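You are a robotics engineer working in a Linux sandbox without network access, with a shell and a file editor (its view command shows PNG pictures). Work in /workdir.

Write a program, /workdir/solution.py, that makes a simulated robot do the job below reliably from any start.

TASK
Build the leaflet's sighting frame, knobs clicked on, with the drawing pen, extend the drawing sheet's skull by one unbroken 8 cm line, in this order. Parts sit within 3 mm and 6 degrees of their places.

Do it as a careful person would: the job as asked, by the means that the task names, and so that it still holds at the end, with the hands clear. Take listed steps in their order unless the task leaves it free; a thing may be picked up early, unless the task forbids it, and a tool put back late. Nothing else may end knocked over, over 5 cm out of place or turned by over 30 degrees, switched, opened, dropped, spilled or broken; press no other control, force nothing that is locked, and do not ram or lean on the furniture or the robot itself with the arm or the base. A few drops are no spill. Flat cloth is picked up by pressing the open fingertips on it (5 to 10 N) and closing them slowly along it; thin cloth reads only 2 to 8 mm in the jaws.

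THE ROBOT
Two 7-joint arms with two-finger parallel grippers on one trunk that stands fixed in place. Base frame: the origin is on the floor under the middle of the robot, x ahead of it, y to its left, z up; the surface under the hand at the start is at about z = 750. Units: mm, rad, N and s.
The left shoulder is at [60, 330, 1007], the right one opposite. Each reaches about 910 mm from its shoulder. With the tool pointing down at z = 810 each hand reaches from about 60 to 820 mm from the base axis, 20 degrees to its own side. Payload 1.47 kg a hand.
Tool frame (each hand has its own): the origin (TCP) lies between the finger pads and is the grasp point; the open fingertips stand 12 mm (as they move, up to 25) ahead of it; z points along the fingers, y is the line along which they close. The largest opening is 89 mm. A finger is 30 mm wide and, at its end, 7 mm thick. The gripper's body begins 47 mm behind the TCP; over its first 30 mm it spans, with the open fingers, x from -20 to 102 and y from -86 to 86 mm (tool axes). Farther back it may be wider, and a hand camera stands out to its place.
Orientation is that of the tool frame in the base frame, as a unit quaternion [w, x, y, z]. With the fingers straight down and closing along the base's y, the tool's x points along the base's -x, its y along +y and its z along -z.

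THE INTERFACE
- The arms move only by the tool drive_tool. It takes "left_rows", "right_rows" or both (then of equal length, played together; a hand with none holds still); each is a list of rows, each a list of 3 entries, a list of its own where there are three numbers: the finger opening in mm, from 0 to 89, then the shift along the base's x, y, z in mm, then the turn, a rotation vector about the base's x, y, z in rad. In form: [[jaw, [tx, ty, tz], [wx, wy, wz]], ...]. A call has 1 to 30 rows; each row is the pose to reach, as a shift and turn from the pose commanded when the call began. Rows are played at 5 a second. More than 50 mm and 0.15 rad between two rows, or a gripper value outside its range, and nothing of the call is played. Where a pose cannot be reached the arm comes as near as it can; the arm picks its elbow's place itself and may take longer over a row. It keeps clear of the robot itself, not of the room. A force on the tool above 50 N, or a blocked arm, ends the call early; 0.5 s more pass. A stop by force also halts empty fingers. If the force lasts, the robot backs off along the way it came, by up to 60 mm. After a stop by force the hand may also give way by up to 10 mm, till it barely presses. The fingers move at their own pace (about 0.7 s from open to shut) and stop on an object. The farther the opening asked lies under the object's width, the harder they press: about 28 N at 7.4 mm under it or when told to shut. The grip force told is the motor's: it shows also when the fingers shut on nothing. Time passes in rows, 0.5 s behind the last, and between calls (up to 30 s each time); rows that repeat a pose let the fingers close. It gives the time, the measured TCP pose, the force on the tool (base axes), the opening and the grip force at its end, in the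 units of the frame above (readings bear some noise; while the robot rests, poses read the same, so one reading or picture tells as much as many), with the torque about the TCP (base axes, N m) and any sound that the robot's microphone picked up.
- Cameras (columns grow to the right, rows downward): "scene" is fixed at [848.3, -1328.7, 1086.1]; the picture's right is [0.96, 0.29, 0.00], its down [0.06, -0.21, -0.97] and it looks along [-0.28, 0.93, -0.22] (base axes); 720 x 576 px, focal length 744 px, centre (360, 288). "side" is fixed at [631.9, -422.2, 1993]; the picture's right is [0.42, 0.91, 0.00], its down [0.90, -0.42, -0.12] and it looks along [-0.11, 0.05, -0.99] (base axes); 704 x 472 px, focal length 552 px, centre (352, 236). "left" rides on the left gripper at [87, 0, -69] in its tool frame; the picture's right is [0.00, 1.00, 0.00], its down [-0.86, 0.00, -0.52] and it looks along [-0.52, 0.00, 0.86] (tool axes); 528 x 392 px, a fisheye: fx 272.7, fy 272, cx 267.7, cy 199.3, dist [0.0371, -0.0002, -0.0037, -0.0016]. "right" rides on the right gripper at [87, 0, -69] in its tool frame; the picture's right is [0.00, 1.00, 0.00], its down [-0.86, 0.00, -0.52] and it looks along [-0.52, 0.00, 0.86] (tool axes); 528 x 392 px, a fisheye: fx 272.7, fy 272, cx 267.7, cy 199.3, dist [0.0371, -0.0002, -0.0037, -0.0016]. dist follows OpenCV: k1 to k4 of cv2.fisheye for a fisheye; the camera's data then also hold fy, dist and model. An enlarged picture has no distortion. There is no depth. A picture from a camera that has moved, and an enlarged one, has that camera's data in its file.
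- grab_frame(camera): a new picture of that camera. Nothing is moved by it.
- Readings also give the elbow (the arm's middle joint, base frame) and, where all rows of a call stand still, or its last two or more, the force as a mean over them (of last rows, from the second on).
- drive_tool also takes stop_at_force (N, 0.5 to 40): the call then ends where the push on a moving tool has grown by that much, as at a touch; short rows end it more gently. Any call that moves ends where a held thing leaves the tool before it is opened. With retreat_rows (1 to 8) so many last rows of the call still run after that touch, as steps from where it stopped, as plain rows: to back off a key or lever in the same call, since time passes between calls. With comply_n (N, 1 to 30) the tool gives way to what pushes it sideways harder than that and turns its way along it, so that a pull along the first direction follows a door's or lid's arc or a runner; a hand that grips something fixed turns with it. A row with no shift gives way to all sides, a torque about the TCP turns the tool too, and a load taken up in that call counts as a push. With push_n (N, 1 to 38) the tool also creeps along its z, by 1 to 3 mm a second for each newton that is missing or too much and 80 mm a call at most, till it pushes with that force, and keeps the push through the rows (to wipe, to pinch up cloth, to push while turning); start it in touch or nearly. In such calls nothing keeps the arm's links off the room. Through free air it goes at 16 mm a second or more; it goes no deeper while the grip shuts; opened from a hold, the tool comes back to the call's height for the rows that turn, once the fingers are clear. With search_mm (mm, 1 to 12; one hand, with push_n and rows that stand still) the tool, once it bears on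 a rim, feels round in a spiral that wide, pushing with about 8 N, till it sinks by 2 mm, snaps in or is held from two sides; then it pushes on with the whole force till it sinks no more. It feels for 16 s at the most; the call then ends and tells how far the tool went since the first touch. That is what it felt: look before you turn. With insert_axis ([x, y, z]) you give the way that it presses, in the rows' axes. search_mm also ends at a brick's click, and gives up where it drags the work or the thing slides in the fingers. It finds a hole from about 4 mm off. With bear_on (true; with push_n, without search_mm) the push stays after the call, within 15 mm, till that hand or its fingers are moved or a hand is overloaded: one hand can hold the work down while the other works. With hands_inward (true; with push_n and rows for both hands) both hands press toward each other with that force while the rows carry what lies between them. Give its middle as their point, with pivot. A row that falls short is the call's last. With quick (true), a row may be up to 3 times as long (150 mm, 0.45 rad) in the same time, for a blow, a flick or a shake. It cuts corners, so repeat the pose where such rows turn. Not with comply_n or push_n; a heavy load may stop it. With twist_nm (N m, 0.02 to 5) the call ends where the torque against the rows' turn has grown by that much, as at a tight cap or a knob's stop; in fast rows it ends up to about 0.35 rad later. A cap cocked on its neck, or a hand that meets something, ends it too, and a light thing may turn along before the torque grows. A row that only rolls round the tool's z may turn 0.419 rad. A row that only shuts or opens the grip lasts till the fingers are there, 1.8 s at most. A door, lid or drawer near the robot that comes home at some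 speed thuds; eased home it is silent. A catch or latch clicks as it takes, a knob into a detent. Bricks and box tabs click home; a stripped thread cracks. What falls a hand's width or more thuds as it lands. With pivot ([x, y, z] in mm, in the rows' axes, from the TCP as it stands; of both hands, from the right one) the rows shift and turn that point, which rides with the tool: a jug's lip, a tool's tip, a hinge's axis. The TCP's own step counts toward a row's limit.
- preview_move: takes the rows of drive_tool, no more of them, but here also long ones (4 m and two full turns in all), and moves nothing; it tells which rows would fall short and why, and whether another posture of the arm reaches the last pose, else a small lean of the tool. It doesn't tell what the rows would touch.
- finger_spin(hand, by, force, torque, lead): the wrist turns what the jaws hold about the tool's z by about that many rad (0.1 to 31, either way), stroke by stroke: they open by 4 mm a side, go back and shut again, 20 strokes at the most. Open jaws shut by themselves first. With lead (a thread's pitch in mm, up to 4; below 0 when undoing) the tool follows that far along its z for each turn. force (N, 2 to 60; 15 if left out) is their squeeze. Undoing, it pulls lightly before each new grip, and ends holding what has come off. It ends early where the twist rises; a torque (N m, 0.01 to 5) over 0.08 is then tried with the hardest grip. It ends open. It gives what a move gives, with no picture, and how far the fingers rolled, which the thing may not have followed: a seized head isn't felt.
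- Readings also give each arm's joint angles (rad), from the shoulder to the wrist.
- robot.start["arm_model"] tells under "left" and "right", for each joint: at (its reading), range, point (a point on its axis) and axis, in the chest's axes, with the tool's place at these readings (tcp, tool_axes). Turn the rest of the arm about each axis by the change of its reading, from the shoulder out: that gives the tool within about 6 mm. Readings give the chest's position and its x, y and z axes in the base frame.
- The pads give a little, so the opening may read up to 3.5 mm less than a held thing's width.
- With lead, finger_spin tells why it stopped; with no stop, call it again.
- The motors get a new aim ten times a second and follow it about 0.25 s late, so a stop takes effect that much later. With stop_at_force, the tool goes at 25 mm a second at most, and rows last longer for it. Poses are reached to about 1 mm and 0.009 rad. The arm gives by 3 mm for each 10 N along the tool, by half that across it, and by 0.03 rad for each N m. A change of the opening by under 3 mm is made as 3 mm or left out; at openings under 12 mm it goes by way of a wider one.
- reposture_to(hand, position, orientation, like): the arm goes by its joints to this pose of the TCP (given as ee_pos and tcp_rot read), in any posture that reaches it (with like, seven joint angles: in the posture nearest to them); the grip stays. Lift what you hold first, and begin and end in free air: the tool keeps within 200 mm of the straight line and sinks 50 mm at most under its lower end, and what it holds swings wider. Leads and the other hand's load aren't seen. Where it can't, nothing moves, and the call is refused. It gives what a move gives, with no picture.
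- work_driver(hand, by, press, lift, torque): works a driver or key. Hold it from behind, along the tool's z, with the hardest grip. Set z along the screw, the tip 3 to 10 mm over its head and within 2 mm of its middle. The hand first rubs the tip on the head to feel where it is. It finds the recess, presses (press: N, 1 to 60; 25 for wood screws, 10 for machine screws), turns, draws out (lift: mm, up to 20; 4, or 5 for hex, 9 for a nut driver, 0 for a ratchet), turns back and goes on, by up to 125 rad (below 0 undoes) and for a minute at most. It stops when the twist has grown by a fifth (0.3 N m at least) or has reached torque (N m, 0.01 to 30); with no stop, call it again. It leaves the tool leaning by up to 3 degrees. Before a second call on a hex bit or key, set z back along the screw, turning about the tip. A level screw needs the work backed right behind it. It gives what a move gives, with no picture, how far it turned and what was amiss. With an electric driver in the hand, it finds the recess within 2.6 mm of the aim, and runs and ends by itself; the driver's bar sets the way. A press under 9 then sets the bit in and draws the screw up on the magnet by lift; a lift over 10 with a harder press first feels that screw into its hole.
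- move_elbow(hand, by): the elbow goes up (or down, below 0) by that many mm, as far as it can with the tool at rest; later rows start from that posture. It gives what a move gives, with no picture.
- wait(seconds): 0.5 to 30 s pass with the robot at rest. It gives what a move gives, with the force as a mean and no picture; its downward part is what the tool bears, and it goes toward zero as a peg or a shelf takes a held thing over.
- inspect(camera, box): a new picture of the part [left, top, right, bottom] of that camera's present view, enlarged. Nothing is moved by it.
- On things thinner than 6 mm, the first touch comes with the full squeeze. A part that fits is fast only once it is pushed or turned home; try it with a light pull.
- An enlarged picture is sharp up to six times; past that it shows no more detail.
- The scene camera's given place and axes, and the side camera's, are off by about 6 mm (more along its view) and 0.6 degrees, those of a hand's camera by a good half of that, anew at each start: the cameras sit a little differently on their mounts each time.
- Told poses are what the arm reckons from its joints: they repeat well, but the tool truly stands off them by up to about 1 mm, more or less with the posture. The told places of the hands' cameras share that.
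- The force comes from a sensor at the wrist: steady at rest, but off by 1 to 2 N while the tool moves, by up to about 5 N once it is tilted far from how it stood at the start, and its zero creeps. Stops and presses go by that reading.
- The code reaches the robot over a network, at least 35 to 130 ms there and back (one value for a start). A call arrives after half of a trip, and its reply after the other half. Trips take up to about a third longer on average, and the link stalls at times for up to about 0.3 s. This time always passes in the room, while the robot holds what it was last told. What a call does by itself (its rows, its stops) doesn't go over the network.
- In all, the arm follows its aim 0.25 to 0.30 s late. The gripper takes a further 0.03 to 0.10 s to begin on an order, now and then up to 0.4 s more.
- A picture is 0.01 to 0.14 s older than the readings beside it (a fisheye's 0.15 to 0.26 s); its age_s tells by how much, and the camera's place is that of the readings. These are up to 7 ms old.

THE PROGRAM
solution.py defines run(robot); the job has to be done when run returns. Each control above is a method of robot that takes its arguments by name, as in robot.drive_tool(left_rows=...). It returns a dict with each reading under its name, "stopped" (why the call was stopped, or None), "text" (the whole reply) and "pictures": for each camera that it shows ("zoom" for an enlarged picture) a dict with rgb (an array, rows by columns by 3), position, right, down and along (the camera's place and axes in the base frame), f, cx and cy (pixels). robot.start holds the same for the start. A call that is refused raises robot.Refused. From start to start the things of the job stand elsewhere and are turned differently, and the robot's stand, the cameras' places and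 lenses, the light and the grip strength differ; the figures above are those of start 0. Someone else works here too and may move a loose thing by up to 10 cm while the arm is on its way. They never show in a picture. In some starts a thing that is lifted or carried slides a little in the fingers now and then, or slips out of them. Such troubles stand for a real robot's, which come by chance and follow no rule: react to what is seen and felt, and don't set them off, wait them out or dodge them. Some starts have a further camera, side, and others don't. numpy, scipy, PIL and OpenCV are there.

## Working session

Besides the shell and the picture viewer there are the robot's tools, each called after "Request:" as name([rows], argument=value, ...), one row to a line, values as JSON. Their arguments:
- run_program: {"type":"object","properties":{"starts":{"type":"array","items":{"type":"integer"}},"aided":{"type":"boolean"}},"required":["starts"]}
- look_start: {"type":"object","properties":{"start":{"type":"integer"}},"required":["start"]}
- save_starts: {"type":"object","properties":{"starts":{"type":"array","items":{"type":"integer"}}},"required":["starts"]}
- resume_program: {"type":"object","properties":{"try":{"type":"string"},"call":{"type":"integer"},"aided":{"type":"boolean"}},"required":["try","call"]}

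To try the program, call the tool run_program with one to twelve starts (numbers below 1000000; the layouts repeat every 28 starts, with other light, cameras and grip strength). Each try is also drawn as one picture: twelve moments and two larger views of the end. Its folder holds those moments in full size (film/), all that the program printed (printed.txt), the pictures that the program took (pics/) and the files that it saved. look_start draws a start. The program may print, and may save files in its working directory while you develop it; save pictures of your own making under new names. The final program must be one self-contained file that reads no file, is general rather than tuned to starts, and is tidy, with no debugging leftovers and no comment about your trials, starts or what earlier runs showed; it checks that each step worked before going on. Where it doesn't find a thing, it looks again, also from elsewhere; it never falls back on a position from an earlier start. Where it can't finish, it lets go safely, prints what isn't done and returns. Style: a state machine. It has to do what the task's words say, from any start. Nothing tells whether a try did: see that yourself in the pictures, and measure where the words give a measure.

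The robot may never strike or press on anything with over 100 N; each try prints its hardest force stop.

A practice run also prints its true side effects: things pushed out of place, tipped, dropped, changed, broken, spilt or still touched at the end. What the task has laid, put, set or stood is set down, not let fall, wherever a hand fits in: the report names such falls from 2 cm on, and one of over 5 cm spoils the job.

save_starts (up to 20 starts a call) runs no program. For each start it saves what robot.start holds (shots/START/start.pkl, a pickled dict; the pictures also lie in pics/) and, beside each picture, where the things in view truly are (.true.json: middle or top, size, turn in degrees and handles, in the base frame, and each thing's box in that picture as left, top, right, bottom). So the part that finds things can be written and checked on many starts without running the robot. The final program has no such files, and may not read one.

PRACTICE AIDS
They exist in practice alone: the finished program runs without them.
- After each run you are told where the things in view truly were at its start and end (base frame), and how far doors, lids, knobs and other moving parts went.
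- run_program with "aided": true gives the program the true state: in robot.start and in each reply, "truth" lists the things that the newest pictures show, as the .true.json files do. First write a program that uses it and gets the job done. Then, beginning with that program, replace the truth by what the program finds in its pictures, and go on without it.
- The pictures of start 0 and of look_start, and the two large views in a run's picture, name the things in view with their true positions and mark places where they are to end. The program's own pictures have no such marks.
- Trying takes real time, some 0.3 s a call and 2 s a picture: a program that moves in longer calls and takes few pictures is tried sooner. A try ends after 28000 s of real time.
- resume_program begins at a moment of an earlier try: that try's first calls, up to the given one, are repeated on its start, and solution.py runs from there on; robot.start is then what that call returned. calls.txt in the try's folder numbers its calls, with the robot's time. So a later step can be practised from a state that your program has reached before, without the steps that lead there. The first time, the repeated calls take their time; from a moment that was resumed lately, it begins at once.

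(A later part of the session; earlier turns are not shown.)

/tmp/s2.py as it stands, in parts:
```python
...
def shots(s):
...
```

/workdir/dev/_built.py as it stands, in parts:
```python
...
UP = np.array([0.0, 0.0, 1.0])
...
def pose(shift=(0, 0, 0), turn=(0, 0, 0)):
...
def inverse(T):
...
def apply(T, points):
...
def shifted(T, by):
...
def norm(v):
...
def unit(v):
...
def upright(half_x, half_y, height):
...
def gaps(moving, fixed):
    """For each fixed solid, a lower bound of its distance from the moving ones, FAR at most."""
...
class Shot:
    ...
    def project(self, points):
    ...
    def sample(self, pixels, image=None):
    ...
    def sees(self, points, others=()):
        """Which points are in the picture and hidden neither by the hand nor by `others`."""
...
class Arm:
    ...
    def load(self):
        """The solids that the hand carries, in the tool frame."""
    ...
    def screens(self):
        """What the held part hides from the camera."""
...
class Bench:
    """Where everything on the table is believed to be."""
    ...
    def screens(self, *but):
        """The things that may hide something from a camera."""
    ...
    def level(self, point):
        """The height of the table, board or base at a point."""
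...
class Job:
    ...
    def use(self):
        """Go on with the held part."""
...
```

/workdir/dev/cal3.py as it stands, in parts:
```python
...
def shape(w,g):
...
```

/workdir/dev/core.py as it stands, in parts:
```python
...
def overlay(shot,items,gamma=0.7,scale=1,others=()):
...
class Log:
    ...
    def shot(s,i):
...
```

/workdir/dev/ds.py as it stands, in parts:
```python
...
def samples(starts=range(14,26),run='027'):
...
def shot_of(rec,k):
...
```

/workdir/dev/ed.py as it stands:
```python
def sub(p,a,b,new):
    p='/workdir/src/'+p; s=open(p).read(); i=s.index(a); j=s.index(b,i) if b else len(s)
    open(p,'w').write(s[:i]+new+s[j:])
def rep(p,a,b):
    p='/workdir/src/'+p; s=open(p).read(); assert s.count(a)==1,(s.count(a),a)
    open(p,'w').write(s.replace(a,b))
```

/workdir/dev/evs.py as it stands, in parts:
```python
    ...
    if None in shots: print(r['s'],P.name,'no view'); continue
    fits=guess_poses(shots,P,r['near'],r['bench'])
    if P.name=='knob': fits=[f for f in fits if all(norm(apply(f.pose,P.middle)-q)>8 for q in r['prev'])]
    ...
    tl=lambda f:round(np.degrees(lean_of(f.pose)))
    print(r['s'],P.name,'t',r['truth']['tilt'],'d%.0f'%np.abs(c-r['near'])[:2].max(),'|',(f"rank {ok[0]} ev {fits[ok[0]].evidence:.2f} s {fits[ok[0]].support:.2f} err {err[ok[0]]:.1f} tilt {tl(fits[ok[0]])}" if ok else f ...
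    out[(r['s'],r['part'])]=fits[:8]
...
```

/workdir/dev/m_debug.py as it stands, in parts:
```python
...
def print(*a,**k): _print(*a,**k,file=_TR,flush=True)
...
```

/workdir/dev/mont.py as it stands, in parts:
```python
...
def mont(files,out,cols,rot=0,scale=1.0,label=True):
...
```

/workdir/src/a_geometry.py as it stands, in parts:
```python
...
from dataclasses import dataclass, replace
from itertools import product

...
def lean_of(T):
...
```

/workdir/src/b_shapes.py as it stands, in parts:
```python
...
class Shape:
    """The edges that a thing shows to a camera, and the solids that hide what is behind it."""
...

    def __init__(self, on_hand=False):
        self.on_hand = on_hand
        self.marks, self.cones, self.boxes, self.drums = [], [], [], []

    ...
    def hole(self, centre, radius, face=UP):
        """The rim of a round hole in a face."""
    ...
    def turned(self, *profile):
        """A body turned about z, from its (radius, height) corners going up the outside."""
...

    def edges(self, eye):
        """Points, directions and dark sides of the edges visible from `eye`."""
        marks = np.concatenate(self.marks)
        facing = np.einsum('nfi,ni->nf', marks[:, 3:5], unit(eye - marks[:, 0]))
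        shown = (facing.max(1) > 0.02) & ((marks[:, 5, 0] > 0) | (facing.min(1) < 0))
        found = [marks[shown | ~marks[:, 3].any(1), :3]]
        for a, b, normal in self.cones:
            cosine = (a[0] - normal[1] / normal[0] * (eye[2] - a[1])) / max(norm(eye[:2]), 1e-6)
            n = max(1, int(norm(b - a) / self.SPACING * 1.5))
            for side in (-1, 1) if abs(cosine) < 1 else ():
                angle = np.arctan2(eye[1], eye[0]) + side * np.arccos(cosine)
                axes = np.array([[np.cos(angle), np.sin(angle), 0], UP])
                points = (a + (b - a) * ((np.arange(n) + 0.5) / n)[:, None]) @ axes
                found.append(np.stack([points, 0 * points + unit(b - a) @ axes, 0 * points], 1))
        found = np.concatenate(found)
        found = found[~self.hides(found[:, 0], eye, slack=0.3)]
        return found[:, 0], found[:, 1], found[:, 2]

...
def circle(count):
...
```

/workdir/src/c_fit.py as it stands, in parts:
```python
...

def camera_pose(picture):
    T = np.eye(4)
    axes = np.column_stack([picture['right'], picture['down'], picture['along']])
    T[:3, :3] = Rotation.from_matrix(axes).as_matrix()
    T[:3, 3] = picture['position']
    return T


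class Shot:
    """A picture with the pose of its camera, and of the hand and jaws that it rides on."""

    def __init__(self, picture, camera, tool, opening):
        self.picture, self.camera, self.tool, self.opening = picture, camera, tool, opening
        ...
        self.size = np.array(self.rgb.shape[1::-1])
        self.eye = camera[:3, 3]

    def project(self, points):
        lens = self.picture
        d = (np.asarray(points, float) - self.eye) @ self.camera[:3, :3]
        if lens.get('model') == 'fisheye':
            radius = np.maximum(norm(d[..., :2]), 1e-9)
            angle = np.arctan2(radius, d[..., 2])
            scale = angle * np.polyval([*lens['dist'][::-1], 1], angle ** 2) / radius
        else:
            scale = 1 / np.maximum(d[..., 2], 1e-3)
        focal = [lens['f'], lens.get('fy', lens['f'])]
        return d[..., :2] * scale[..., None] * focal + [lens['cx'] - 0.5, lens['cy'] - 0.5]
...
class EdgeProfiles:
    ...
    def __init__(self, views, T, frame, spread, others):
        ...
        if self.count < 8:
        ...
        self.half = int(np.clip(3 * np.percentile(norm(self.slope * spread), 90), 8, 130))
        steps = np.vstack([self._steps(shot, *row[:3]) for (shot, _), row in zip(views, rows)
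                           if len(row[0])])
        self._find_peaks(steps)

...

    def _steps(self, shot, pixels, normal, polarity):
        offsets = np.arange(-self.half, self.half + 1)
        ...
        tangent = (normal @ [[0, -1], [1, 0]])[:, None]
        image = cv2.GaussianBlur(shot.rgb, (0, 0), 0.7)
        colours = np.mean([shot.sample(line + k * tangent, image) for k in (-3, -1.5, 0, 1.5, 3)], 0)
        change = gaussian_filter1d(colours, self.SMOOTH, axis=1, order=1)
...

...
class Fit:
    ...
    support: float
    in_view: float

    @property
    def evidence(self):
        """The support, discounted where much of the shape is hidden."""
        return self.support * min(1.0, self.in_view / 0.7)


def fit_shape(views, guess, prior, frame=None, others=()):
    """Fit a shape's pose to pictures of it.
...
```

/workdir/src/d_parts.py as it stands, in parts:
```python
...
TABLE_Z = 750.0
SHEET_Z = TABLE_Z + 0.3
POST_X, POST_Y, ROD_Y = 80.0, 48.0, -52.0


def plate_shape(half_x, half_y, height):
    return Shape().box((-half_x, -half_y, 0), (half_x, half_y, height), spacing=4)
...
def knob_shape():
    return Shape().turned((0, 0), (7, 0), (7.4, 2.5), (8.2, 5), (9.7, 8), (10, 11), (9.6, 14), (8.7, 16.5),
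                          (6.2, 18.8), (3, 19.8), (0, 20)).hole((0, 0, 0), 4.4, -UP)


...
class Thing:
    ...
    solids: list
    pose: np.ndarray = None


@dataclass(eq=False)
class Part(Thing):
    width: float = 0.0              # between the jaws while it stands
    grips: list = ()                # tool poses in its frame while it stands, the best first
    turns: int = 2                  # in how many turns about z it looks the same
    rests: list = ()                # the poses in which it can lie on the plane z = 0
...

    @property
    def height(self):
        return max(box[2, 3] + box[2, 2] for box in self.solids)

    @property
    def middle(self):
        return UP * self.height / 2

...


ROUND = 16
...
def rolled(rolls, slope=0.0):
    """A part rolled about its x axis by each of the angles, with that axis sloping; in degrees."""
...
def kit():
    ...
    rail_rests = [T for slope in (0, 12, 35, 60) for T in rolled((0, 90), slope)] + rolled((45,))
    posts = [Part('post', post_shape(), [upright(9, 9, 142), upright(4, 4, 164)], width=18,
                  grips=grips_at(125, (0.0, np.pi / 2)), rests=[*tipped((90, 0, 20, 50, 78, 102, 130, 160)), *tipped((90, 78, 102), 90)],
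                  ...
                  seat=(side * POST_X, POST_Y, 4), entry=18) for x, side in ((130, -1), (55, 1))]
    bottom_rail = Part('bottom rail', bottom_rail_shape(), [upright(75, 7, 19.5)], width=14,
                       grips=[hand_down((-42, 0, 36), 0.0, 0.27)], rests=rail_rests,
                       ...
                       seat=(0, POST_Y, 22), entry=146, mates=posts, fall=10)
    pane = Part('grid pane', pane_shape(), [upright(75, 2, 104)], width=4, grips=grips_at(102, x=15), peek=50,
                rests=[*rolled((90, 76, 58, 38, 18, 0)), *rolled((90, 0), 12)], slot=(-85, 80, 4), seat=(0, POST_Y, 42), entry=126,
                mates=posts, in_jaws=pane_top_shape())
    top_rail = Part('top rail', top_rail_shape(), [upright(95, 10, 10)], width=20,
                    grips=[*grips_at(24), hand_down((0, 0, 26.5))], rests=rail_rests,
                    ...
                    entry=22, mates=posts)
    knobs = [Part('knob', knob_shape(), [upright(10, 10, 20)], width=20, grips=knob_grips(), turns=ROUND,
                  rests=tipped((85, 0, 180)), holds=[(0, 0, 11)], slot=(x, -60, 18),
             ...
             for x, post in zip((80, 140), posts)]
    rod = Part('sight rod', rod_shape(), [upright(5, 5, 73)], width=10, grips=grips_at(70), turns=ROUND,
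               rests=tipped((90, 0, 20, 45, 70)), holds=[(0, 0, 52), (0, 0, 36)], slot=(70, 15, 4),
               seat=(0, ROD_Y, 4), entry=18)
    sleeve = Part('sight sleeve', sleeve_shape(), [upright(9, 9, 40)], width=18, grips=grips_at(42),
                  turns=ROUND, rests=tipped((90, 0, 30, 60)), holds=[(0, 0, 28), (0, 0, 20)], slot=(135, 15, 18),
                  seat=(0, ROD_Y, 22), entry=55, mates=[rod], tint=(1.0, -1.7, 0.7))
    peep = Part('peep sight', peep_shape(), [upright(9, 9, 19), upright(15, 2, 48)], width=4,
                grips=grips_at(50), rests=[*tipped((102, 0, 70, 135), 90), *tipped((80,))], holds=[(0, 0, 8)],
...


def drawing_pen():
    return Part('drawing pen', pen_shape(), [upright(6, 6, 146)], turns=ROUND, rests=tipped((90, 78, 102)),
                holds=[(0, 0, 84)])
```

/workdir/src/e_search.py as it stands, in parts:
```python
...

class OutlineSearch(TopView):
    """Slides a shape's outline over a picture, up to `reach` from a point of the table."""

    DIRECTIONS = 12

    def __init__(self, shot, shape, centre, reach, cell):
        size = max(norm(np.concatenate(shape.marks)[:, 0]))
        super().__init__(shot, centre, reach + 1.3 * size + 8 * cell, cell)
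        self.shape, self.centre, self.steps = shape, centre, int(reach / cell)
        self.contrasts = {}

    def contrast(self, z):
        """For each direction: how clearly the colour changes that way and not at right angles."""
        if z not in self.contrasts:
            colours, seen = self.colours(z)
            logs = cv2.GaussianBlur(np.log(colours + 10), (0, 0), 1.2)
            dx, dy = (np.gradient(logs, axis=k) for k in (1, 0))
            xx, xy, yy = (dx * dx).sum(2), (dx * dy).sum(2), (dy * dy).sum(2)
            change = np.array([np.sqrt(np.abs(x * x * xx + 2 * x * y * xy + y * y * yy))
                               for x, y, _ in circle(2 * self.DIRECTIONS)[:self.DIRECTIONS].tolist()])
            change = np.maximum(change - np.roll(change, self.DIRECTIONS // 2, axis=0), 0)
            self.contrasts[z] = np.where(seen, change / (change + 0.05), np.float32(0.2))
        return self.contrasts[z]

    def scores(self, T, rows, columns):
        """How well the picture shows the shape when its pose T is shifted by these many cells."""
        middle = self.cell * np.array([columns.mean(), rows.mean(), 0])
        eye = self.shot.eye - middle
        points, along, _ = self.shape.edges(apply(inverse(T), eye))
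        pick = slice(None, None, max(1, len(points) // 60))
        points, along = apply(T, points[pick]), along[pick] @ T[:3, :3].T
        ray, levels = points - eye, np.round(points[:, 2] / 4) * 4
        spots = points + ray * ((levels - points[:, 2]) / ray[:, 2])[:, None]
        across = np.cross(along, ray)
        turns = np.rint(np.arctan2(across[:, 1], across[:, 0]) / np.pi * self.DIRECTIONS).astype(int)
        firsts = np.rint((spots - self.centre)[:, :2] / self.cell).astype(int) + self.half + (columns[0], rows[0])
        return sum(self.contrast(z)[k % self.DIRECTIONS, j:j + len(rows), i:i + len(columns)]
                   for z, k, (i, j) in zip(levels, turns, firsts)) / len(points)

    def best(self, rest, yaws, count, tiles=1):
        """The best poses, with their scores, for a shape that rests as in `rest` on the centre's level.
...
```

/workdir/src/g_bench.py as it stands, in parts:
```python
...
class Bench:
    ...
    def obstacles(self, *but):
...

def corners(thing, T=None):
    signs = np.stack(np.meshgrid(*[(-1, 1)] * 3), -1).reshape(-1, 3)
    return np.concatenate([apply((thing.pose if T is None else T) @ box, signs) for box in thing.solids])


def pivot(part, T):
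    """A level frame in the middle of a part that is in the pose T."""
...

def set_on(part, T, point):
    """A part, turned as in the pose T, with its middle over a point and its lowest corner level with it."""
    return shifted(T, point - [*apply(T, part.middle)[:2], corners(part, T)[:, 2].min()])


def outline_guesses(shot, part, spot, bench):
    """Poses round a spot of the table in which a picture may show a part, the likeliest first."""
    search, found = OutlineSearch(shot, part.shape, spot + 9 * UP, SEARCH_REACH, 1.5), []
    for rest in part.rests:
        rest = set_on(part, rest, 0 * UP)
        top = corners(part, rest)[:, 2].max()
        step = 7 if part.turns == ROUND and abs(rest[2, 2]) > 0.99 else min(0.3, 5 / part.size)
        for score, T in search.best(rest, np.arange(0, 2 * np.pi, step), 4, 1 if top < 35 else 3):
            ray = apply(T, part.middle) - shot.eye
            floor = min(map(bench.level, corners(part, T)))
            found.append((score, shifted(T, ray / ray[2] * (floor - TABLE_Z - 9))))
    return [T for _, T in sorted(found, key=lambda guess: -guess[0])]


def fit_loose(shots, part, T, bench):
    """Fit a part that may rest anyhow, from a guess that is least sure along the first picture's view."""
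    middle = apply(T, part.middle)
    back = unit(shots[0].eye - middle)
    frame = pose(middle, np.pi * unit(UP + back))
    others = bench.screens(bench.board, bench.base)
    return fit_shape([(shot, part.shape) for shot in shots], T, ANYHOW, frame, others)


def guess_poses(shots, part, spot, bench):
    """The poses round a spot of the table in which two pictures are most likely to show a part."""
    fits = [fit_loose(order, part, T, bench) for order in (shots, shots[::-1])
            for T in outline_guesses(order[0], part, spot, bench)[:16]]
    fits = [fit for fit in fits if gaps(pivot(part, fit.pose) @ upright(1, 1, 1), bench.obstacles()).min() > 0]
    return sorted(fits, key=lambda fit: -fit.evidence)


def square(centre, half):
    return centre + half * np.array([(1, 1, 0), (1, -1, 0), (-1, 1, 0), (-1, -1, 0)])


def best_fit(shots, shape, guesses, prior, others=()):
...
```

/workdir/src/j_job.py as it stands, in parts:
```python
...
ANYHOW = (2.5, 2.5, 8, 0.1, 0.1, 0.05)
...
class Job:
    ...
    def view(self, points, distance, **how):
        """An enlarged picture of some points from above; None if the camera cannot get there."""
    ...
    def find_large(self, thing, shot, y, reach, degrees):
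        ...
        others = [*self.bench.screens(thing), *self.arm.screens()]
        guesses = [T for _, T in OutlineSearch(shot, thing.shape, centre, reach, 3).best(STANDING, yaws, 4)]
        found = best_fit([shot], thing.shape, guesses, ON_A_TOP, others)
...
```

```bash
cd /workdir; export OMP_NUM_THREADS=1 OPENBLAS_NUM_THREADS=1
cat > /tmp/c1.py <<'EOF'
exec(open('/workdir/dev/ds.py').read())
import matplotlib; matplotlib.use('Agg'); import matplotlib.pyplot as plt
EOF
python /tmp/c1.py 2>&1 | tail -1
cat > /tmp/c1.py <<'EOF'
exec(open('/workdir/dev/ds.py').read())
F={**pickle.load(open('/tmp/evs_a.pkl','rb')),**pickle.load(open('/tmp/evs_b.pkl','rb'))}
G=np.stack(np.meshgrid(*[(-.5,0,.5)]*3),-1).reshape(-1,3); acc={}
def add(n,sh,pts,others=()):
    pts=pts[sh.sees(pts,others)]
    if len(pts)>5:
        c=np.log(sh.sample(sh.project(pts)[None])[0]+10); acc.setdefault(n,[]).append(np.c_[c[:,0]-c[:,1],c[:,2]-c[:,1],c[:,1]])
for r in samples():
    P=r['P']; b=r['bench']
    for k in 'AB':
        sh=shot_of(r,k)
        if sh is None: continue
        rng=np.random.default_rng(0)
        add('board',sh,apply(b.board.pose,rng.uniform(-1,1,(60,3))*(170,105,0)+(0,0,18)),b.screens(b.board))
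        add('base',sh,apply(b.base.pose,rng.uniform(-1,1,(60,3))*(90,65,0)+(0,0,22)),b.screens(b.base))
        pts=rng.uniform(-1,1,(200,3))*(150,300,0)+(385,0,750); add('table',sh,pts[[b.level(p)==750 for p in pts]],b.screens())
        for T,s,v in F.get((r['s'],r['part']),[]):
            if norm(apply(T,P.middle)-r['truth']['centre'])<4:
                add(P.name,sh,np.concatenate([apply(T@x,G) for x in P.solids])); break
for r in ('026_start10','026_start13','025_start1','022_start2'):
    L=Log(r)
    for f in L.fits:
        if f['name'] in('drawing pen','post') and f['support']>.6 and f['state'].startswith('appr'):
            P=next(p for p in Bench().parts if p.name==f['name']); add(P.name,L.shot(f['shots'][0]),np.concatenate([apply(f['pose']@x,G) for x in P.solids]))
for n,v in acc.items():
    m=np.array([np.median(x,0) for x in v]); a=np.concatenate(v)
    print(f'{n:13s} n{len(v):3d} medians 5/50/95: RG',np.percentile(m[:,0],(5,50,95)).round(2),'BG',np.percentile(m[:,1],(5,50,95)).round(2),'G',np.exp(np.percentile(m[:,2],(5,50,95))).round()-10,' px 15/85 RG',np.percentile(a[:,0],(15,85)).round(2),'BG',np.percentile(a[:,1],(15,85)).round(2))
EOF
python /tmp/c1.py
```

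```text
ModuleNotFoundError: No module named 'matplotlib'
board         n157 medians 5/50/95: RG [-0.08 -0.01  0.01] BG [-0.03  0.01  0.09] G [ 61.  90. 131.]  px 15/85 RG [-0.04  0.02] BG [-0.04  0.04]
base          n151 medians 5/50/95: RG [0.12 0.23 0.29] BG [-0.21 -0.14 -0.04] G [ 46.  73. 133.]  px 15/85 RG [0.17 0.29] BG [-0.22 -0.08]
table         n180 medians 5/50/95: RG [0.25 0.31 0.33] BG [-0.43 -0.39 -0.29] G [ 56.  91. 132.]  px 15/85 RG [0.2  0.34] BG [-0.44 -0.23]
bottom rail   n 23 medians 5/50/95: RG [0.2  0.25 0.3 ] BG [-0.43 -0.36 -0.29] G [105. 138. 188.]  px 15/85 RG [0.21 0.3 ] BG [-0.42 -0.31]
knob          n 30 medians 5/50/95: RG [0.2  0.27 0.33] BG [-1.06 -0.95 -0.82] G [ 58. 111. 136.]  px 15/85 RG [0.18 0.32] BG [-1.07 -0.66]
sight rod     n 20 medians 5/50/95: RG [0.18 0.25 0.32] BG [-1.   -0.85 -0.46] G [ 48.  90. 128.]  px 15/85 RG [0.17 0.3 ] BG [-1.05 -0.61]
peep sight    n 17 medians 5/50/95: RG [0.02 0.04 0.07] BG [-0.04 -0.01  0.05] G [25. 37. 68.]  px 15/85 RG [0.02 0.08] BG [-0.05  0.04]
sight sleeve  n 14 medians 5/50/95: RG [0.91 0.99 1.05] BG [-0.17 -0.14 -0.07] G [35. 66. 77.]  px 15/85 RG [0.86 1.06] BG [-0.17 -0.07]
grid pane     n 14 medians 5/50/95: RG [-0.04  0.02  0.21] BG [-0.18 -0.07  0.01] G [ 58.  86. 115.]  px 15/85 RG [-0.03  0.04] BG [-0.09 -0.01]
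post          n  4 medians 5/50/95: RG [0.22 0.27 0.34] BG [-0.42 -0.37 -0.33] G [ 39. 101. 121.]  px 15/85 RG [0.21 0.35] BG [-0.44 -0.32]
drawing pen   n  4 medians 5/50/95: RG [-0.16 -0.13 -0.03] BG [-0.33 -0.17 -0.14] G [56. 62. 69.]  px 15/85 RG [-0.19 -0.01] BG [-0.34 -0.07]
```

```bash
cd /workdir; export OMP_NUM_THREADS=1 OPENBLAS_NUM_THREADS=1
cat > /tmp/e1.py <<'EOF'
exec(open('/workdir/dev/ed.py').read())
rep('b_shapes.py','''    def edges(self, eye):
''','''    @property
    def points(self):
        return np.concatenate(self.marks)[:, 0]

    def edges(self, eye):
''')
rep('c_fit.py','''class Shot:
''','''def likeness(rgb, colour):
    """How well pixels match a colour, from 0 to 1; their brightness counts for less than their hue."""
    apart = np.log((rgb + 10) / np.add(colour, 10, dtype=np.float32))
    brighter = apart.mean(-1, keepdims=True)
    return np.exp(-0.5 * ((norm(apart - brighter) / 0.18) ** 2 + (brighter[..., 0] / 0.6) ** 2))


class Shot:
''')
rep('d_parts.py','''    pose: np.ndarray = None

''','''    pose: np.ndarray = None
    colour: tuple = None

    def lattice(self, steps):
        """Points in each of its solids, at these shares of their half edges."""
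        return np.concatenate([apply(box, list(product(steps, repeat=3))) for box in self.solids])

''')
rep('d_parts.py','''POST_X, POST_Y, ROD_Y = 80.0, 48.0, -52.0
''','''POST_X, POST_Y, ROD_Y = 80.0, 48.0, -52.0
BEECH, BRASS, RED, BLACK = (180, 138, 93), (135, 102, 35), (180, 62, 53), (42, 40, 40)
GLASS, GREEN = (90, 88, 82), (50, 58, 47)
''')
s=open('/workdir/src/d_parts.py').read()
for a,b in (("upright(4, 4, 164)], width=18,","upright(4, 4, 164)], colour=BEECH, width=18,"),
 ("19.5)], width=14,","19.5)], colour=BEECH, width=14,"),("104)], width=4,","104)], colour=GLASS, width=4,"),
 ("10, 10)], width=20,","10, 10)], colour=BEECH, width=20,"),("10, 20)], width=20,","10, 20)], colour=BRASS, width=20,"),
 ("73)], width=10,","73)], colour=BRASS, width=10,"),("40)], width=18,","40)], colour=RED, width=18,"),
 ("48)], width=4,","48)], colour=BLACK, width=4,"),("146)], turns","146)], colour=GREEN, turns"),
 ("*rolled((90, 0), 12)]","*rolled((90, 0), 12), *rolled((0,), 90)]")):
    assert s.count(a)==1,a
    s=s.replace(a,b)
open('/workdir/src/d_parts.py','w').write(s)
sub('e_search.py','class OutlineSearch','    def best(','''class OutlineSearch(TopView):
    """Slides a thing's outline, and its colour if it has one, over a picture, up to `reach` from a point."""

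    DIRECTIONS = 12

    def __init__(self, shot, thing, centre, reach, cell):
        super().__init__(shot, centre, reach + 1.3 * max(norm(thing.shape.points)) + 8 * cell, cell)
        self.thing, self.centre, self.steps = thing, centre, int(reach / cell)
        self.core = thing.lattice((-0.45, 0.45)) if thing.colour else np.zeros((0, 3))
        self.planes = {}

    def plane(self, z):
        """For each direction, how clearly the colour changes that way and not across it; last, its likeness."""
        if z not in self.planes:
            colours, seen = self.colours(z)
            logs = cv2.GaussianBlur(np.log(colours + 10), (0, 0), 1.2)
            dx, dy = (np.gradient(logs, axis=k) for k in (1, 0))
            xx, xy, yy = (dx * dx).sum(2), (dx * dy).sum(2), (dy * dy).sum(2)
            change = np.array([np.sqrt(np.abs(x * x * xx + 2 * x * y * xy + y * y * yy))
                               for x, y, _ in circle(2 * self.DIRECTIONS)[:self.DIRECTIONS].tolist()])
            change = np.maximum(change - np.roll(change, self.DIRECTIONS // 2, axis=0), 0)
            layers = [*change / (change + 0.05), likeness(colours, self.thing.colour or BLACK)]
            self.planes[z] = np.where(seen, layers, np.float32(0.2))
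        return self.planes[z]

    def scores(self, T, rows, columns):
        """How well the picture shows the thing when its pose T is shifted by these many cells."""
        eye = self.shot.eye - self.cell * np.array([columns.mean(), rows.mean(), 0])
        points, along, _ = self.thing.shape.edges(apply(inverse(T), eye))
        pick = slice(None, None, max(1, len(points) // 60))
        across = np.cross(along[pick] @ T[:3, :3].T, apply(T, points[pick]) - eye)
        layers = np.rint(np.arctan2(across[:, 1], across[:, 0]) / np.pi * self.DIRECTIONS).astype(int)
        layers = [*layers % self.DIRECTIONS, *[-1] * len(self.core)]
        points = apply(T, np.vstack([points[pick], self.core]))
        ray, levels = points - eye, np.round(points[:, 2] / 4) * 4
        spots = points + ray * ((levels - points[:, 2]) / ray[:, 2])[:, None]
        firsts = np.rint((spots - self.centre)[:, :2] / self.cell).astype(int) + self.half + (columns[0], rows[0])
        cuts = [self.plane(z)[k, j:j + len(rows), i:i + len(columns)] for z, k, (i, j) in zip(levels, layers, firsts)]
        outline, core = cuts[:len(across)], cuts[len(across):]
        return sum(outline) / len(outline) * (np.sqrt(sum(core) / len(core)) if core else 1)

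''')
rep('j_job.py','OutlineSearch(shot, thing.shape, centre','OutlineSearch(shot, thing, centre')
sub('g_bench.py','def corners','def pivot','''def corners(thing, T=None):
    return apply(thing.pose if T is None else T, thing.lattice((-1, 1)))


''')
sub('g_bench.py','def set_on','def square','''def set_on(part, T, point):
    """A part, turned as in the pose T, with its middle over a point and its underside level with it."""
    return shifted(T, point - [*apply(T, part.middle)[:2], apply(T, part.shape.points)[:, 2].min()])


def outline_guesses(shot, part, spot, reach, bench):
    """Poses round a spot of the table in which a picture may show a part, the likeliest first."""
    cell = min(1.5, (reach + part.size) / 60)
    search, found = OutlineSearch(shot, part, spot + 9 * UP, reach, cell), []
    for rest in part.rests:
        rest = set_on(part, rest, 0 * UP)
        tiles = 1 if corners(part, rest)[:, 2].max() * reach < 5000 else 3
        step = 7 if part.turns == ROUND and abs(rest[2, 2]) > 0.99 else min(0.3, 5 / part.size)
        for score, T in search.best(rest, np.arange(0, 2 * np.pi, step), 3, tiles):
            ray = apply(T, part.middle) - shot.eye
            floors = {bench.level(apply(T, part.middle)), min(map(bench.level, corners(part, T)))}
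            found += [(score, shifted(T, ray / ray[2] * (floor - TABLE_Z - 9))) for floor in floors]
    return [T for _, T in sorted(found, key=lambda guess: -guess[0])]


def fit_loose(shots, part, T, bench):
    """Fit a part that may rest anyhow, from a guess that is least sure along the first picture's view."""
    middle = apply(T, part.middle)
    frame = pose(middle, np.pi * unit(UP + unit(shots[0].eye - middle)))
    others = bench.screens(bench.board, bench.base)
    fit = fit_shape([(shot, part.shape) for shot in shots], T, ANYHOW, frame, others)
    core = apply(fit.pose, part.lattice((-0.5, 0, 0.5)))
    seen = [likeness(shot.sample(shot.project(core)[None])[0], part.colour)[shot.sees(core, others)] for shot in shots]
    fit.tone = np.concatenate([[0], *seen]).mean()
    return fit


def guess_poses(shots, part, spot, reach, bench):
    """The poses round a spot of the table in which two pictures are most likely to show a part."""
    fits = [fit_loose(order, part, T, bench) for order in (shots, shots[::-1])
            for T in outline_guesses(order[0], part, spot, reach, bench)[:20]]
    fits = [fit for fit in fits if gaps(pivot(part, fit.pose) @ upright(1, 1, 1), bench.obstacles()).min() > 0]
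    return sorted(fits, key=lambda fit: -fit.evidence)


''')
rep('c_fit.py','''    in_view: float

''','''    in_view: float
    tone: float = 1.0               # how well the colour matches

''')
rep('c_fit.py','''        """The support, discounted where much of the shape is hidden."""
        return self.support * min(1.0, self.in_view / 0.7)''','''        """The support, discounted where much of the shape is hidden or its colour is wrong."""
        return self.support * min(1.0, self.in_view / 0.7) * min(1.0, 0.3 + self.tone)''')
EOF
python /tmp/e1.py; sed -i "s/guess_poses(shots,P,r\['near'\],r\['bench'\])/guess_poses(shots,P,r['near'],150,r['bench'])/; s/s {fits\[ok\[0\]\].support:.2f}/s {fits[ok[0]].support:.2f} tone {fits[ok[0]].tone:.2f}/; s/'| false %.2f'%(fits\[bad\[0\]\].evidence if bad else 0)/'| false %.2f %.2f'%((fits[bad[0]].evidence,fits[bad[0]].tone) if bad else (0,0))/" dev/evs.py
(timeout 570 python dev/evs.py a 0,5,6,7,8,9 > /tmp/a.txt 2>&1 &) ; timeout 570 python dev/evs.py b 3 > /tmp/b.txt 2>&1; sleep 45; sort -k2,3 -s /tmp/a.txt /tmp/b.txt | sed 's/sight //; s/grid //'
```

```text
14 pane t 98 d184 | MISS nearest 20 | false 0.42 0.80 23s
15 pane t 13 d10 | MISS nearest 11 | false 0.21 0.31 22s
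16 pane t 88 d56 | rank 0 ev 0.67 s 0.67 tone 0.91 err 1.0 tilt 88 | false 0.53 0.92 23s
17 pane t 90 d103 | MISS nearest 16 | false 0.25 0.68 22s
18 pane t 18 d29 | rank 0 ev 0.60 s 0.60 tone 0.70 err 0.8 tilt 17 | false 0.33 0.75 22s
19 pane t 90 d82 | rank 0 ev 0.62 s 0.62 tone 0.90 err 2.6 tilt 89 | false 0.48 0.91 23s
20 pane t 87 d55 | rank 0 ev 0.76 s 0.76 tone 0.92 err 0.6 tilt 87 | false 0.60 0.93 22s
21 pane t 78 d70 | rank 0 ev 0.73 s 0.73 tone 0.87 err 1.6 tilt 77 | false 0.60 0.88 23s
22 pane t 6 d87 | MISS nearest 17 | false 0.29 0.66 21s
23 pane t 92 d56 | rank 0 ev 0.74 s 0.74 tone 0.77 err 0.9 tilt 92 | false 0.58 0.83 22s
24 pane t 95 d41 | rank 0 ev 0.74 s 0.74 tone 0.89 err 0.9 tilt 95 | false 0.58 0.89 22s
25 pane t 13 d8 | rank 2 ev 0.24 s 0.34 tone 0.42 err 5.7 tilt 1 | false 0.24 0.58 23s
22 knob no view
14 knob t 85 d39 | rank 0 ev 0.59 s 0.61 tone 0.66 err 3.0 tilt 5 | false 0.26 0.05 1s
14 knob t 85 d58 | rank 0 ev 0.46 s 0.55 tone 0.54 err 0.5 tilt 84 | false 0.12 0.00 1s
15 knob t 84 d43 | rank 0 ev 0.46 s 0.57 tone 0.51 err 5.0 tilt 5 | false 0.12 0.15 2s
15 knob t 85 d41 | rank 2 ev 0.37 s 0.47 tone 0.48 err 2.9 tilt 5 | false 0.43 0.56 1s
16 knob t 84 d39 | rank 0 ev 0.57 s 0.66 tone 0.57 err 2.7 tilt 5 | false 0.22 0.13 1s
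16 knob t 0 d160 | MISS nearest 23 | false 0.19 0.11 1s
17 knob t 0 d0 | rank 0 ev 0.50 s 0.54 tone 0.63 err 4.1 tilt 6 | false 0.18 0.20 1s
17 knob t 84 d116 | rank 0 ev 0.46 s 0.50 tone 0.62 err 2.1 tilt 92 | false 0.23 0.07 1s
19 knob t 85 d69 | rank 0 ev 0.59 s 0.61 tone 0.66 err 3.8 tilt 4 | false 0.07 0.00 1s
19 knob t 84 d33 | rank 0 ev 0.51 s 0.61 tone 0.53 err 1.7 tilt 88 | false 0.21 0.09 2s
20 knob t 0 d83 | rank 0 ev 0.51 s 0.54 tone 0.65 err 1.7 tilt 5 | false 0.09 0.00 1s
21 knob t 0 d0 | rank 0 ev 0.58 s 0.59 tone 0.68 err 2.1 tilt 6 | false 0.12 0.00 1s
21 knob t 0 d35 | rank 3 ev 0.32 s 0.40 tone 0.50 err 3.1 tilt 81 | false 0.41 0.65 1s
22 knob t 84 d118 | rank 0 ev 0.50 s 0.53 tone 0.65 err 3.0 tilt 8 | false 0.11 0.00 1s
23 knob t 180 d32 | rank 0 ev 0.55 s 0.71 tone 0.47 err 1.3 tilt 177 | false 0.16 0.01 1s
24 knob t 0 d1 | rank 0 ev 0.57 s 0.62 tone 0.62 err 1.0 tilt 6 | false 0.09 0.01 1s
24 knob t 0 d90 | rank 2 ev 0.32 s 0.42 tone 0.46 err 3.2 tilt 1 | false 0.27 0.29 2s
25 knob t 0 d1 | rank 1 ev 0.52 s 0.56 tone 0.62 err 3.8 tilt 6 | false 0.08 0.00 2s
25 knob t 180 d21 | rank 0 ev 0.39 s 0.52 tone 0.46 err 3.9 tilt 169 | false 0.15 0.11 1s
14 peep t 102 d123 | rank 0 ev 0.48 s 0.68 tone 0.78 err 3.1 tilt 80 | false 0.36 0.80 5s
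15 peep t 99 d56 | rank 0 ev 0.53 s 0.53 tone 0.85 err 0.3 tilt 98 | false 0.33 0.52 5s
16 peep t 137 d212 | MISS nearest 60 | false 0.33 0.50 5s
17 peep t 0 d1 | rank 0 ev 0.58 s 0.58 tone 0.73 err 1.1 tilt 0 | false 0.30 0.66 5s
18 peep t 0 d0 | rank 0 ev 0.51 s 0.51 tone 0.82 err 0.9 tilt 0 | false 0.41 0.69 6s
19 peep t 102 d30 | rank 0 ev 0.46 s 0.46 tone 0.80 err 3.9 tilt 100 | false 0.39 0.70 5s
20 peep t 102 d78 | rank 0 ev 0.57 s 0.57 tone 0.83 err 1.1 tilt 100 | false 0.37 0.64 5s
21 peep t 0 d1 | rank 0 ev 0.62 s 0.62 tone 0.76 err 1.7 tilt 0 | false 0.35 0.77 5s
22 peep t 102 d68 | rank 0 ev 0.45 s 0.45 tone 0.71 err 2.2 tilt 100 | false 0.43 0.72 5s
23 peep t 0 d2 | rank 0 ev 0.62 s 0.62 tone 0.87 err 0.6 tilt 1 | false 0.50 0.83 5s
24 peep t 102 d70 | rank 0 ev 0.49 s 0.49 tone 0.75 err 2.9 tilt 100 | false 0.39 0.59 5s
25 peep t 0 d1 | rank 1 ev 0.45 s 0.45 tone 0.75 err 4.3 tilt 1 | false 0.31 0.68 5s
14 rod t 15 d7 | rank 0 ev 0.51 s 0.70 tone 0.43 err 1.4 tilt 15 | false 0.41 0.58 6s
15 rod t 90 d38 | rank 0 ev 0.70 s 0.70 tone 0.75 err 1.9 tilt 91 | false 0.61 0.68 6s
16 rod t 90 d8 | rank 0 ev 0.75 s 0.77 tone 0.68 err 1.8 tilt 81 | false 0.50 0.58 6s
17 rod t 0 d0 | rank 0 ev 0.51 s 0.68 tone 0.45 err 2.9 tilt 4 | false 0.42 0.60 6s
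18 rod t 0 d100 | rank 1 ev 0.31 s 0.67 tone 0.17 err 1.2 tilt 2 | false 0.26 0.22 6s
19 rod t 90 d131 | rank 0 ev 0.65 s 0.65 tone 0.76 err 0.9 tilt 91 | false 0.48 0.64 6s
20 rod t 90 d100 | rank 0 ev 0.57 s 0.60 tone 0.64 err 3.1 tilt 82 | false 0.42 0.34 6s
21 rod t 0 d1 | rank 0 ev 0.57 s 0.71 tone 0.50 err 2.6 tilt 4 | false 0.27 0.54 6s
22 rod t 90 d14 | rank 0 ev 0.74 s 0.76 tone 0.67 err 2.8 tilt 91 | false 0.63 0.66 6s
23 rod t 90 d58 | rank 0 ev 0.65 s 0.65 tone 0.84 err 4.1 tilt 90 | false 0.56 0.79 6s
24 rod t 90 d35 | rank 0 ev 0.65 s 0.74 tone 0.59 err 2.1 tilt 91 | false 0.55 0.62 6s
25 rod t 90 d33 | rank 0 ev 0.67 s 0.74 tone 0.61 err 4.7 tilt 86 | false 0.47 0.56 6s
15 sleeve t 0 d84 | rank 0 ev 0.66 s 0.74 tone 0.58 err 2.4 tilt 2 | false 0.27 0.46 5s
16 sleeve t 90 d58 | rank 0 ev 0.75 s 0.75 tone 0.92 err 0.3 tilt 87 | false 0.38 0.77 4s
17 sleeve t 90 d155 | rank 1 ev 0.42 s 0.42 tone 0.80 err 2.8 tilt 74 | false 0.34 0.71 4s
18 sleeve t 0 d66 | rank 0 ev 0.61 s 0.75 tone 0.51 err 2.1 tilt 1 | false 0.22 0.13 5s
19 sleeve t 0 d74 | rank 0 ev 0.60 s 0.60 tone 0.69 err 1.8 tilt 2 | false 0.35 0.64 4s
20 sleeve t 90 d27 | rank 0 ev 0.69 s 0.69 tone 0.87 err 1.1 tilt 90 | false 0.35 0.61 5s
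21 sleeve t 90 d98 | rank 0 ev 0.59 s 0.62 tone 0.64 err 2.6 tilt 92 | false 0.45 0.64 4s
24 sleeve t 90 d13 | rank 0 ev 0.75 s 0.75 tone 0.76 err 0.4 tilt 89 | false 0.39 0.71 5s
25 sleeve t 0 d89 | rank 6 ev 0.35 s 0.39 tone 0.59 err 2.7 tilt 33 | false 0.37 0.56 5s
```

```bash
cd /workdir; export OMP_NUM_THREADS=1 OPENBLAS_NUM_THREADS=1
cat > /tmp/c2.py <<'EOF'
exec(open('/workdir/dev/ds.py').read())
F={**pickle.load(open('/tmp/evs_a.pkl','rb')),**pickle.load(open('/tmp/evs_b.pkl','rb'))}
ims=[]; D=[]
for r in samples():
    P=r['P']; b=r['bench']; fs=F.get((r['s'],r['part']),[])
    if not fs: continue
    T=fs[0][0]; c=apply(T,P.middle); S=[shot_of(r,k) for k in 'AB']
    if P.name in('knob','sight sleeve','sight rod') and norm(c-r['truth']['centre'])<6:
        g=[fit_shape([(s,P.shape)],T,(1.5,1.5,.01,.001,.001,.001),pivot(P,T)) for s in S]
        m=[apply(x.pose,P.middle) for x in g]; n=unit(np.cross(m[0]-S[0].eye,m[1]-S[1].eye))
        D.append((abs((m[0]-m[1])@n),fs[0][1],g[0].support,g[1].support,*(c-r['truth']['centre'])))
    if (P.name,r['s']) in (('knob',14),('knob',16),('knob',19),('knob',25),('peep sight',19),('peep sight',24),('peep sight',22),('sight rod',25)):
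        for sh in S:
            u,v=sh.project(c)*4; h=(P.size+6)*4*sh.picture['f']/norm(c-sh.eye)
            ims.append(overlay(sh,[(T,P.shape,(0,255,0))],.75,4).crop((int(u-h),int(v-h),int(u+h),int(v+h))).resize((250,250)))
D=np.array(D); print(np.percentile(D,(10,50,90),axis=0).round(2))
mont(ims,'/workdir/m.png',6)
EOF
python /tmp/c2.py
```

```text
[[ 0.06  0.54  0.53  0.51 -2.01 -1.35 -2.05]
 [ 0.46  0.65  0.67  0.67 -0.07  0.23 -0.01]
 [ 3.01  0.75  0.77  0.75  1.09  1.91  2.57]]
```

View /workdir/m.png

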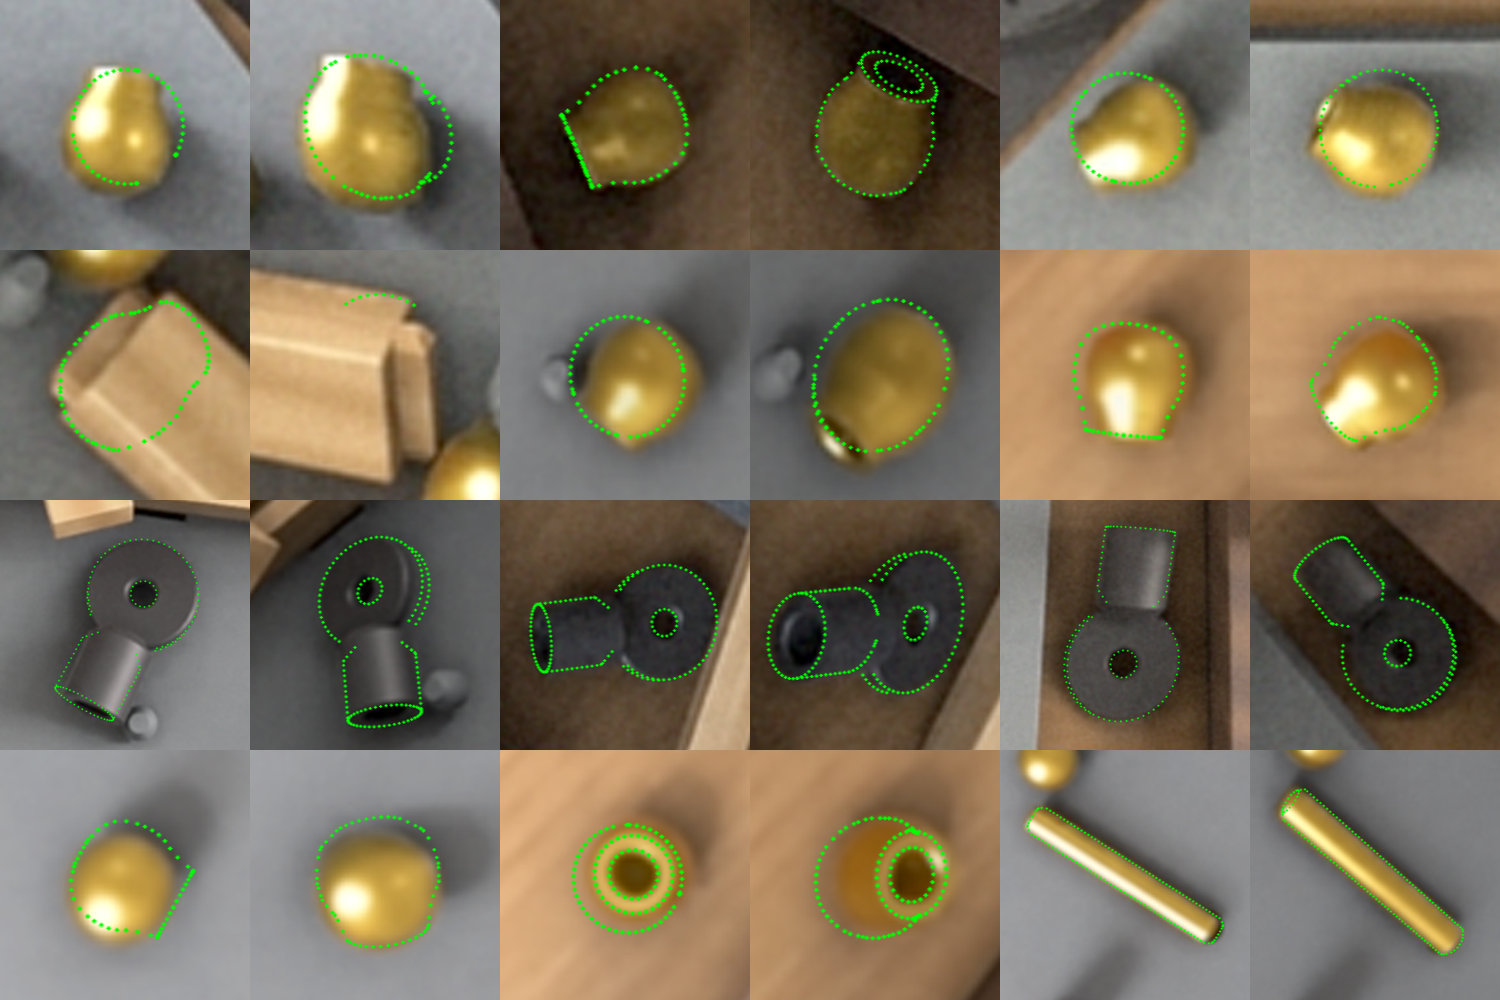

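```bash
cd /workdir; export OMP_NUM_THREADS=1 OPENBLAS_NUM_THREADS=1
cat > /tmp/e1.py <<'EOF'
exec(open('/workdir/dev/ed.py').read())
rep('b_shapes.py','''    def __init__(self, on_hand=False):
        self.on_hand = on_hand
''','''    def __init__(self, on_hand=False, vivid=False):
        self.on_hand = on_hand
        self.vivid = vivid          # whether it stands out by its hue rather than by its brightness
''')
rep('c_fit.py','''        self.eye = camera[:3, 3]
''','''        self.eye = camera[:3, 3]

    @cached_property
    def smooth(self):
        return cv2.GaussianBlur(self.rgb, (0, 0), 0.7)

    @cached_property
    def hues(self):
        """The picture with its shadows and highlights toned down."""
        logs = np.log(self.smooth + 10)
        return HK * (logs - HB * logs.mean(2, keepdims=True))
''')
rep('a_geometry.py','from itertools','from functools import cached_property\nfrom itertools')
rep('c_fit.py','''        steps = np.vstack([self._steps(shot, *row[:3]) for (shot, _), row in zip(views, rows)
                           if len(row[0])])''','''        steps = np.vstack([self._steps(shot, shot.hues if shape.vivid else shot.smooth, *row[:3])
                           for (shot, shape), row in zip(views, rows) if len(row[0])])''')
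rep('c_fit.py','def _steps(self, shot, pixels','def _steps(self, shot, image, pixels')
rep('c_fit.py','''        image = cv2.GaussianBlur(shot.rgb, (0, 0), 0.7)
''','')
rep('c_fit.py','def camera_pose','HK, HB = 100, 0.8\ndef camera_pose')
rep('d_parts.py','''    return Shape().turned((0, 0), (7, 0), (7.4, 2.5), (8.2, 5), (9.7, 8), (10, 11), (9.6, 14), (8.7, 16.5),
                          (6.2, 18.8), (3, 19.8), (0, 20)).hole((0, 0, 0), 4.4, -UP)''','''    shape = Shape(vivid=True).hole((0, 0, 0), 4.4, -UP)
    return shape.turned((0, 0), (7, 0), (7.4, 2.5), (8.2, 5), (9.7, 8), (10, 11), (9.6, 14), (8.7, 16.5),
                        (6.2, 18.8), (3, 19.8), (0, 20))''')
EOF
python /tmp/e1.py
cat > /tmp/c3.py <<'EOF'
exec(open('/workdir/dev/ds.py').read())
S=[r for r in samples() if r['P'].name=='knob' and r['truth'] and r['truth']['centre'][2]>700 and r['ids']['B'] and np.abs(r['truth']['centre']-r['near'])[:2].max()<150]
for HK,HB in eval(sys.argv[1]):
    E=[];txt=''
    for r in S:
        shots=[shot_of(r,k) for k in 'AB']; P=r['P']; c=np.array(r['truth']['centre']); P.shape.vivid=HK>0
        f=guess_poses(shots,P,np.r_[c[:2]+3,750],20,r['bench'])[0]
        e=norm(apply(f.pose,P.middle)-c); t=np.degrees(lean_of(f.pose)); E.append((e,f.support,abs(t-r['truth']['tilt'])<30))
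        if not E[-1][2]: txt+=f" {r['s']}:{r['truth']['tilt']}->{t:.0f}"
    E=np.array(E); print(HK,HB,'err',np.percentile(E[:,0],(50,90)).round(1),'support',np.percentile(E[:,1],(10,50)).round(2),'right',int(E[:,2].sum()),len(E),txt,flush=True)
EOF
(python /tmp/c3.py "[(0,0),(60,.8),(100,.8),(100,1)]" > /tmp/a.txt 2>&1 &); python /tmp/c3.py "[(60,.6),(60,1),(150,.9),(35,.7)]"; sleep 3; cat /tmp/a.txt
```

```text
60 0.6 err [1.4 4.5] support [0.57 0.65] right 9 18  14:85->8 15:84->3 16:84->3 17:84->7 19:85->5 19:84->3 22:84->16 23:180->7 25:180->3
60 1 err [1.6 4.1] support [0.54 0.63] right 8 18  14:85->7 14:85->3 15:84->3 16:84->2 17:84->6 19:85->6 19:84->1 22:84->15 23:180->8 25:180->4
150 0.9 err [1.5 4.7] support [0.68 0.75] right 8 18  14:85->8 14:85->4 15:84->3 16:84->4 17:84->7 19:85->5 19:84->2 22:84->16 23:180->9 25:180->5
35 0.7 err [1.8 4.8] support [0.46 0.55] right 8 18  14:85->8 14:85->6 15:84->3 16:84->3 17:84->7 19:85->7 19:84->3 22:84->13 23:180->7 25:180->3
0 0 err [3.  7.7] support [0.5  0.57] right 12 18  14:85->5 16:84->3 19:85->5 21:0->168 24:0->77 25:180->93
60 0.8 err [1.7 4.5] support [0.56 0.64] right 8 18  14:85->8 14:85->4 15:84->3 16:84->3 17:84->6 19:85->6 19:84->3 22:84->13 23:180->8 25:180->4
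100 0.8 err [1.5 4.7] support [0.63 0.71] right 8 18  14:85->8 14:85->5 15:84->3 16:84->3 17:84->5 19:85->6 19:84->3 22:84->15 23:180->9 25:180->4
100 1 err [1.5 4.8] support [0.62 0.71] right 8 18  14:85->8 14:85->4 15:84->3 16:84->4 17:84->5 19:85->6 19:84->3 22:84->15 23:180->8 25:180->4
```

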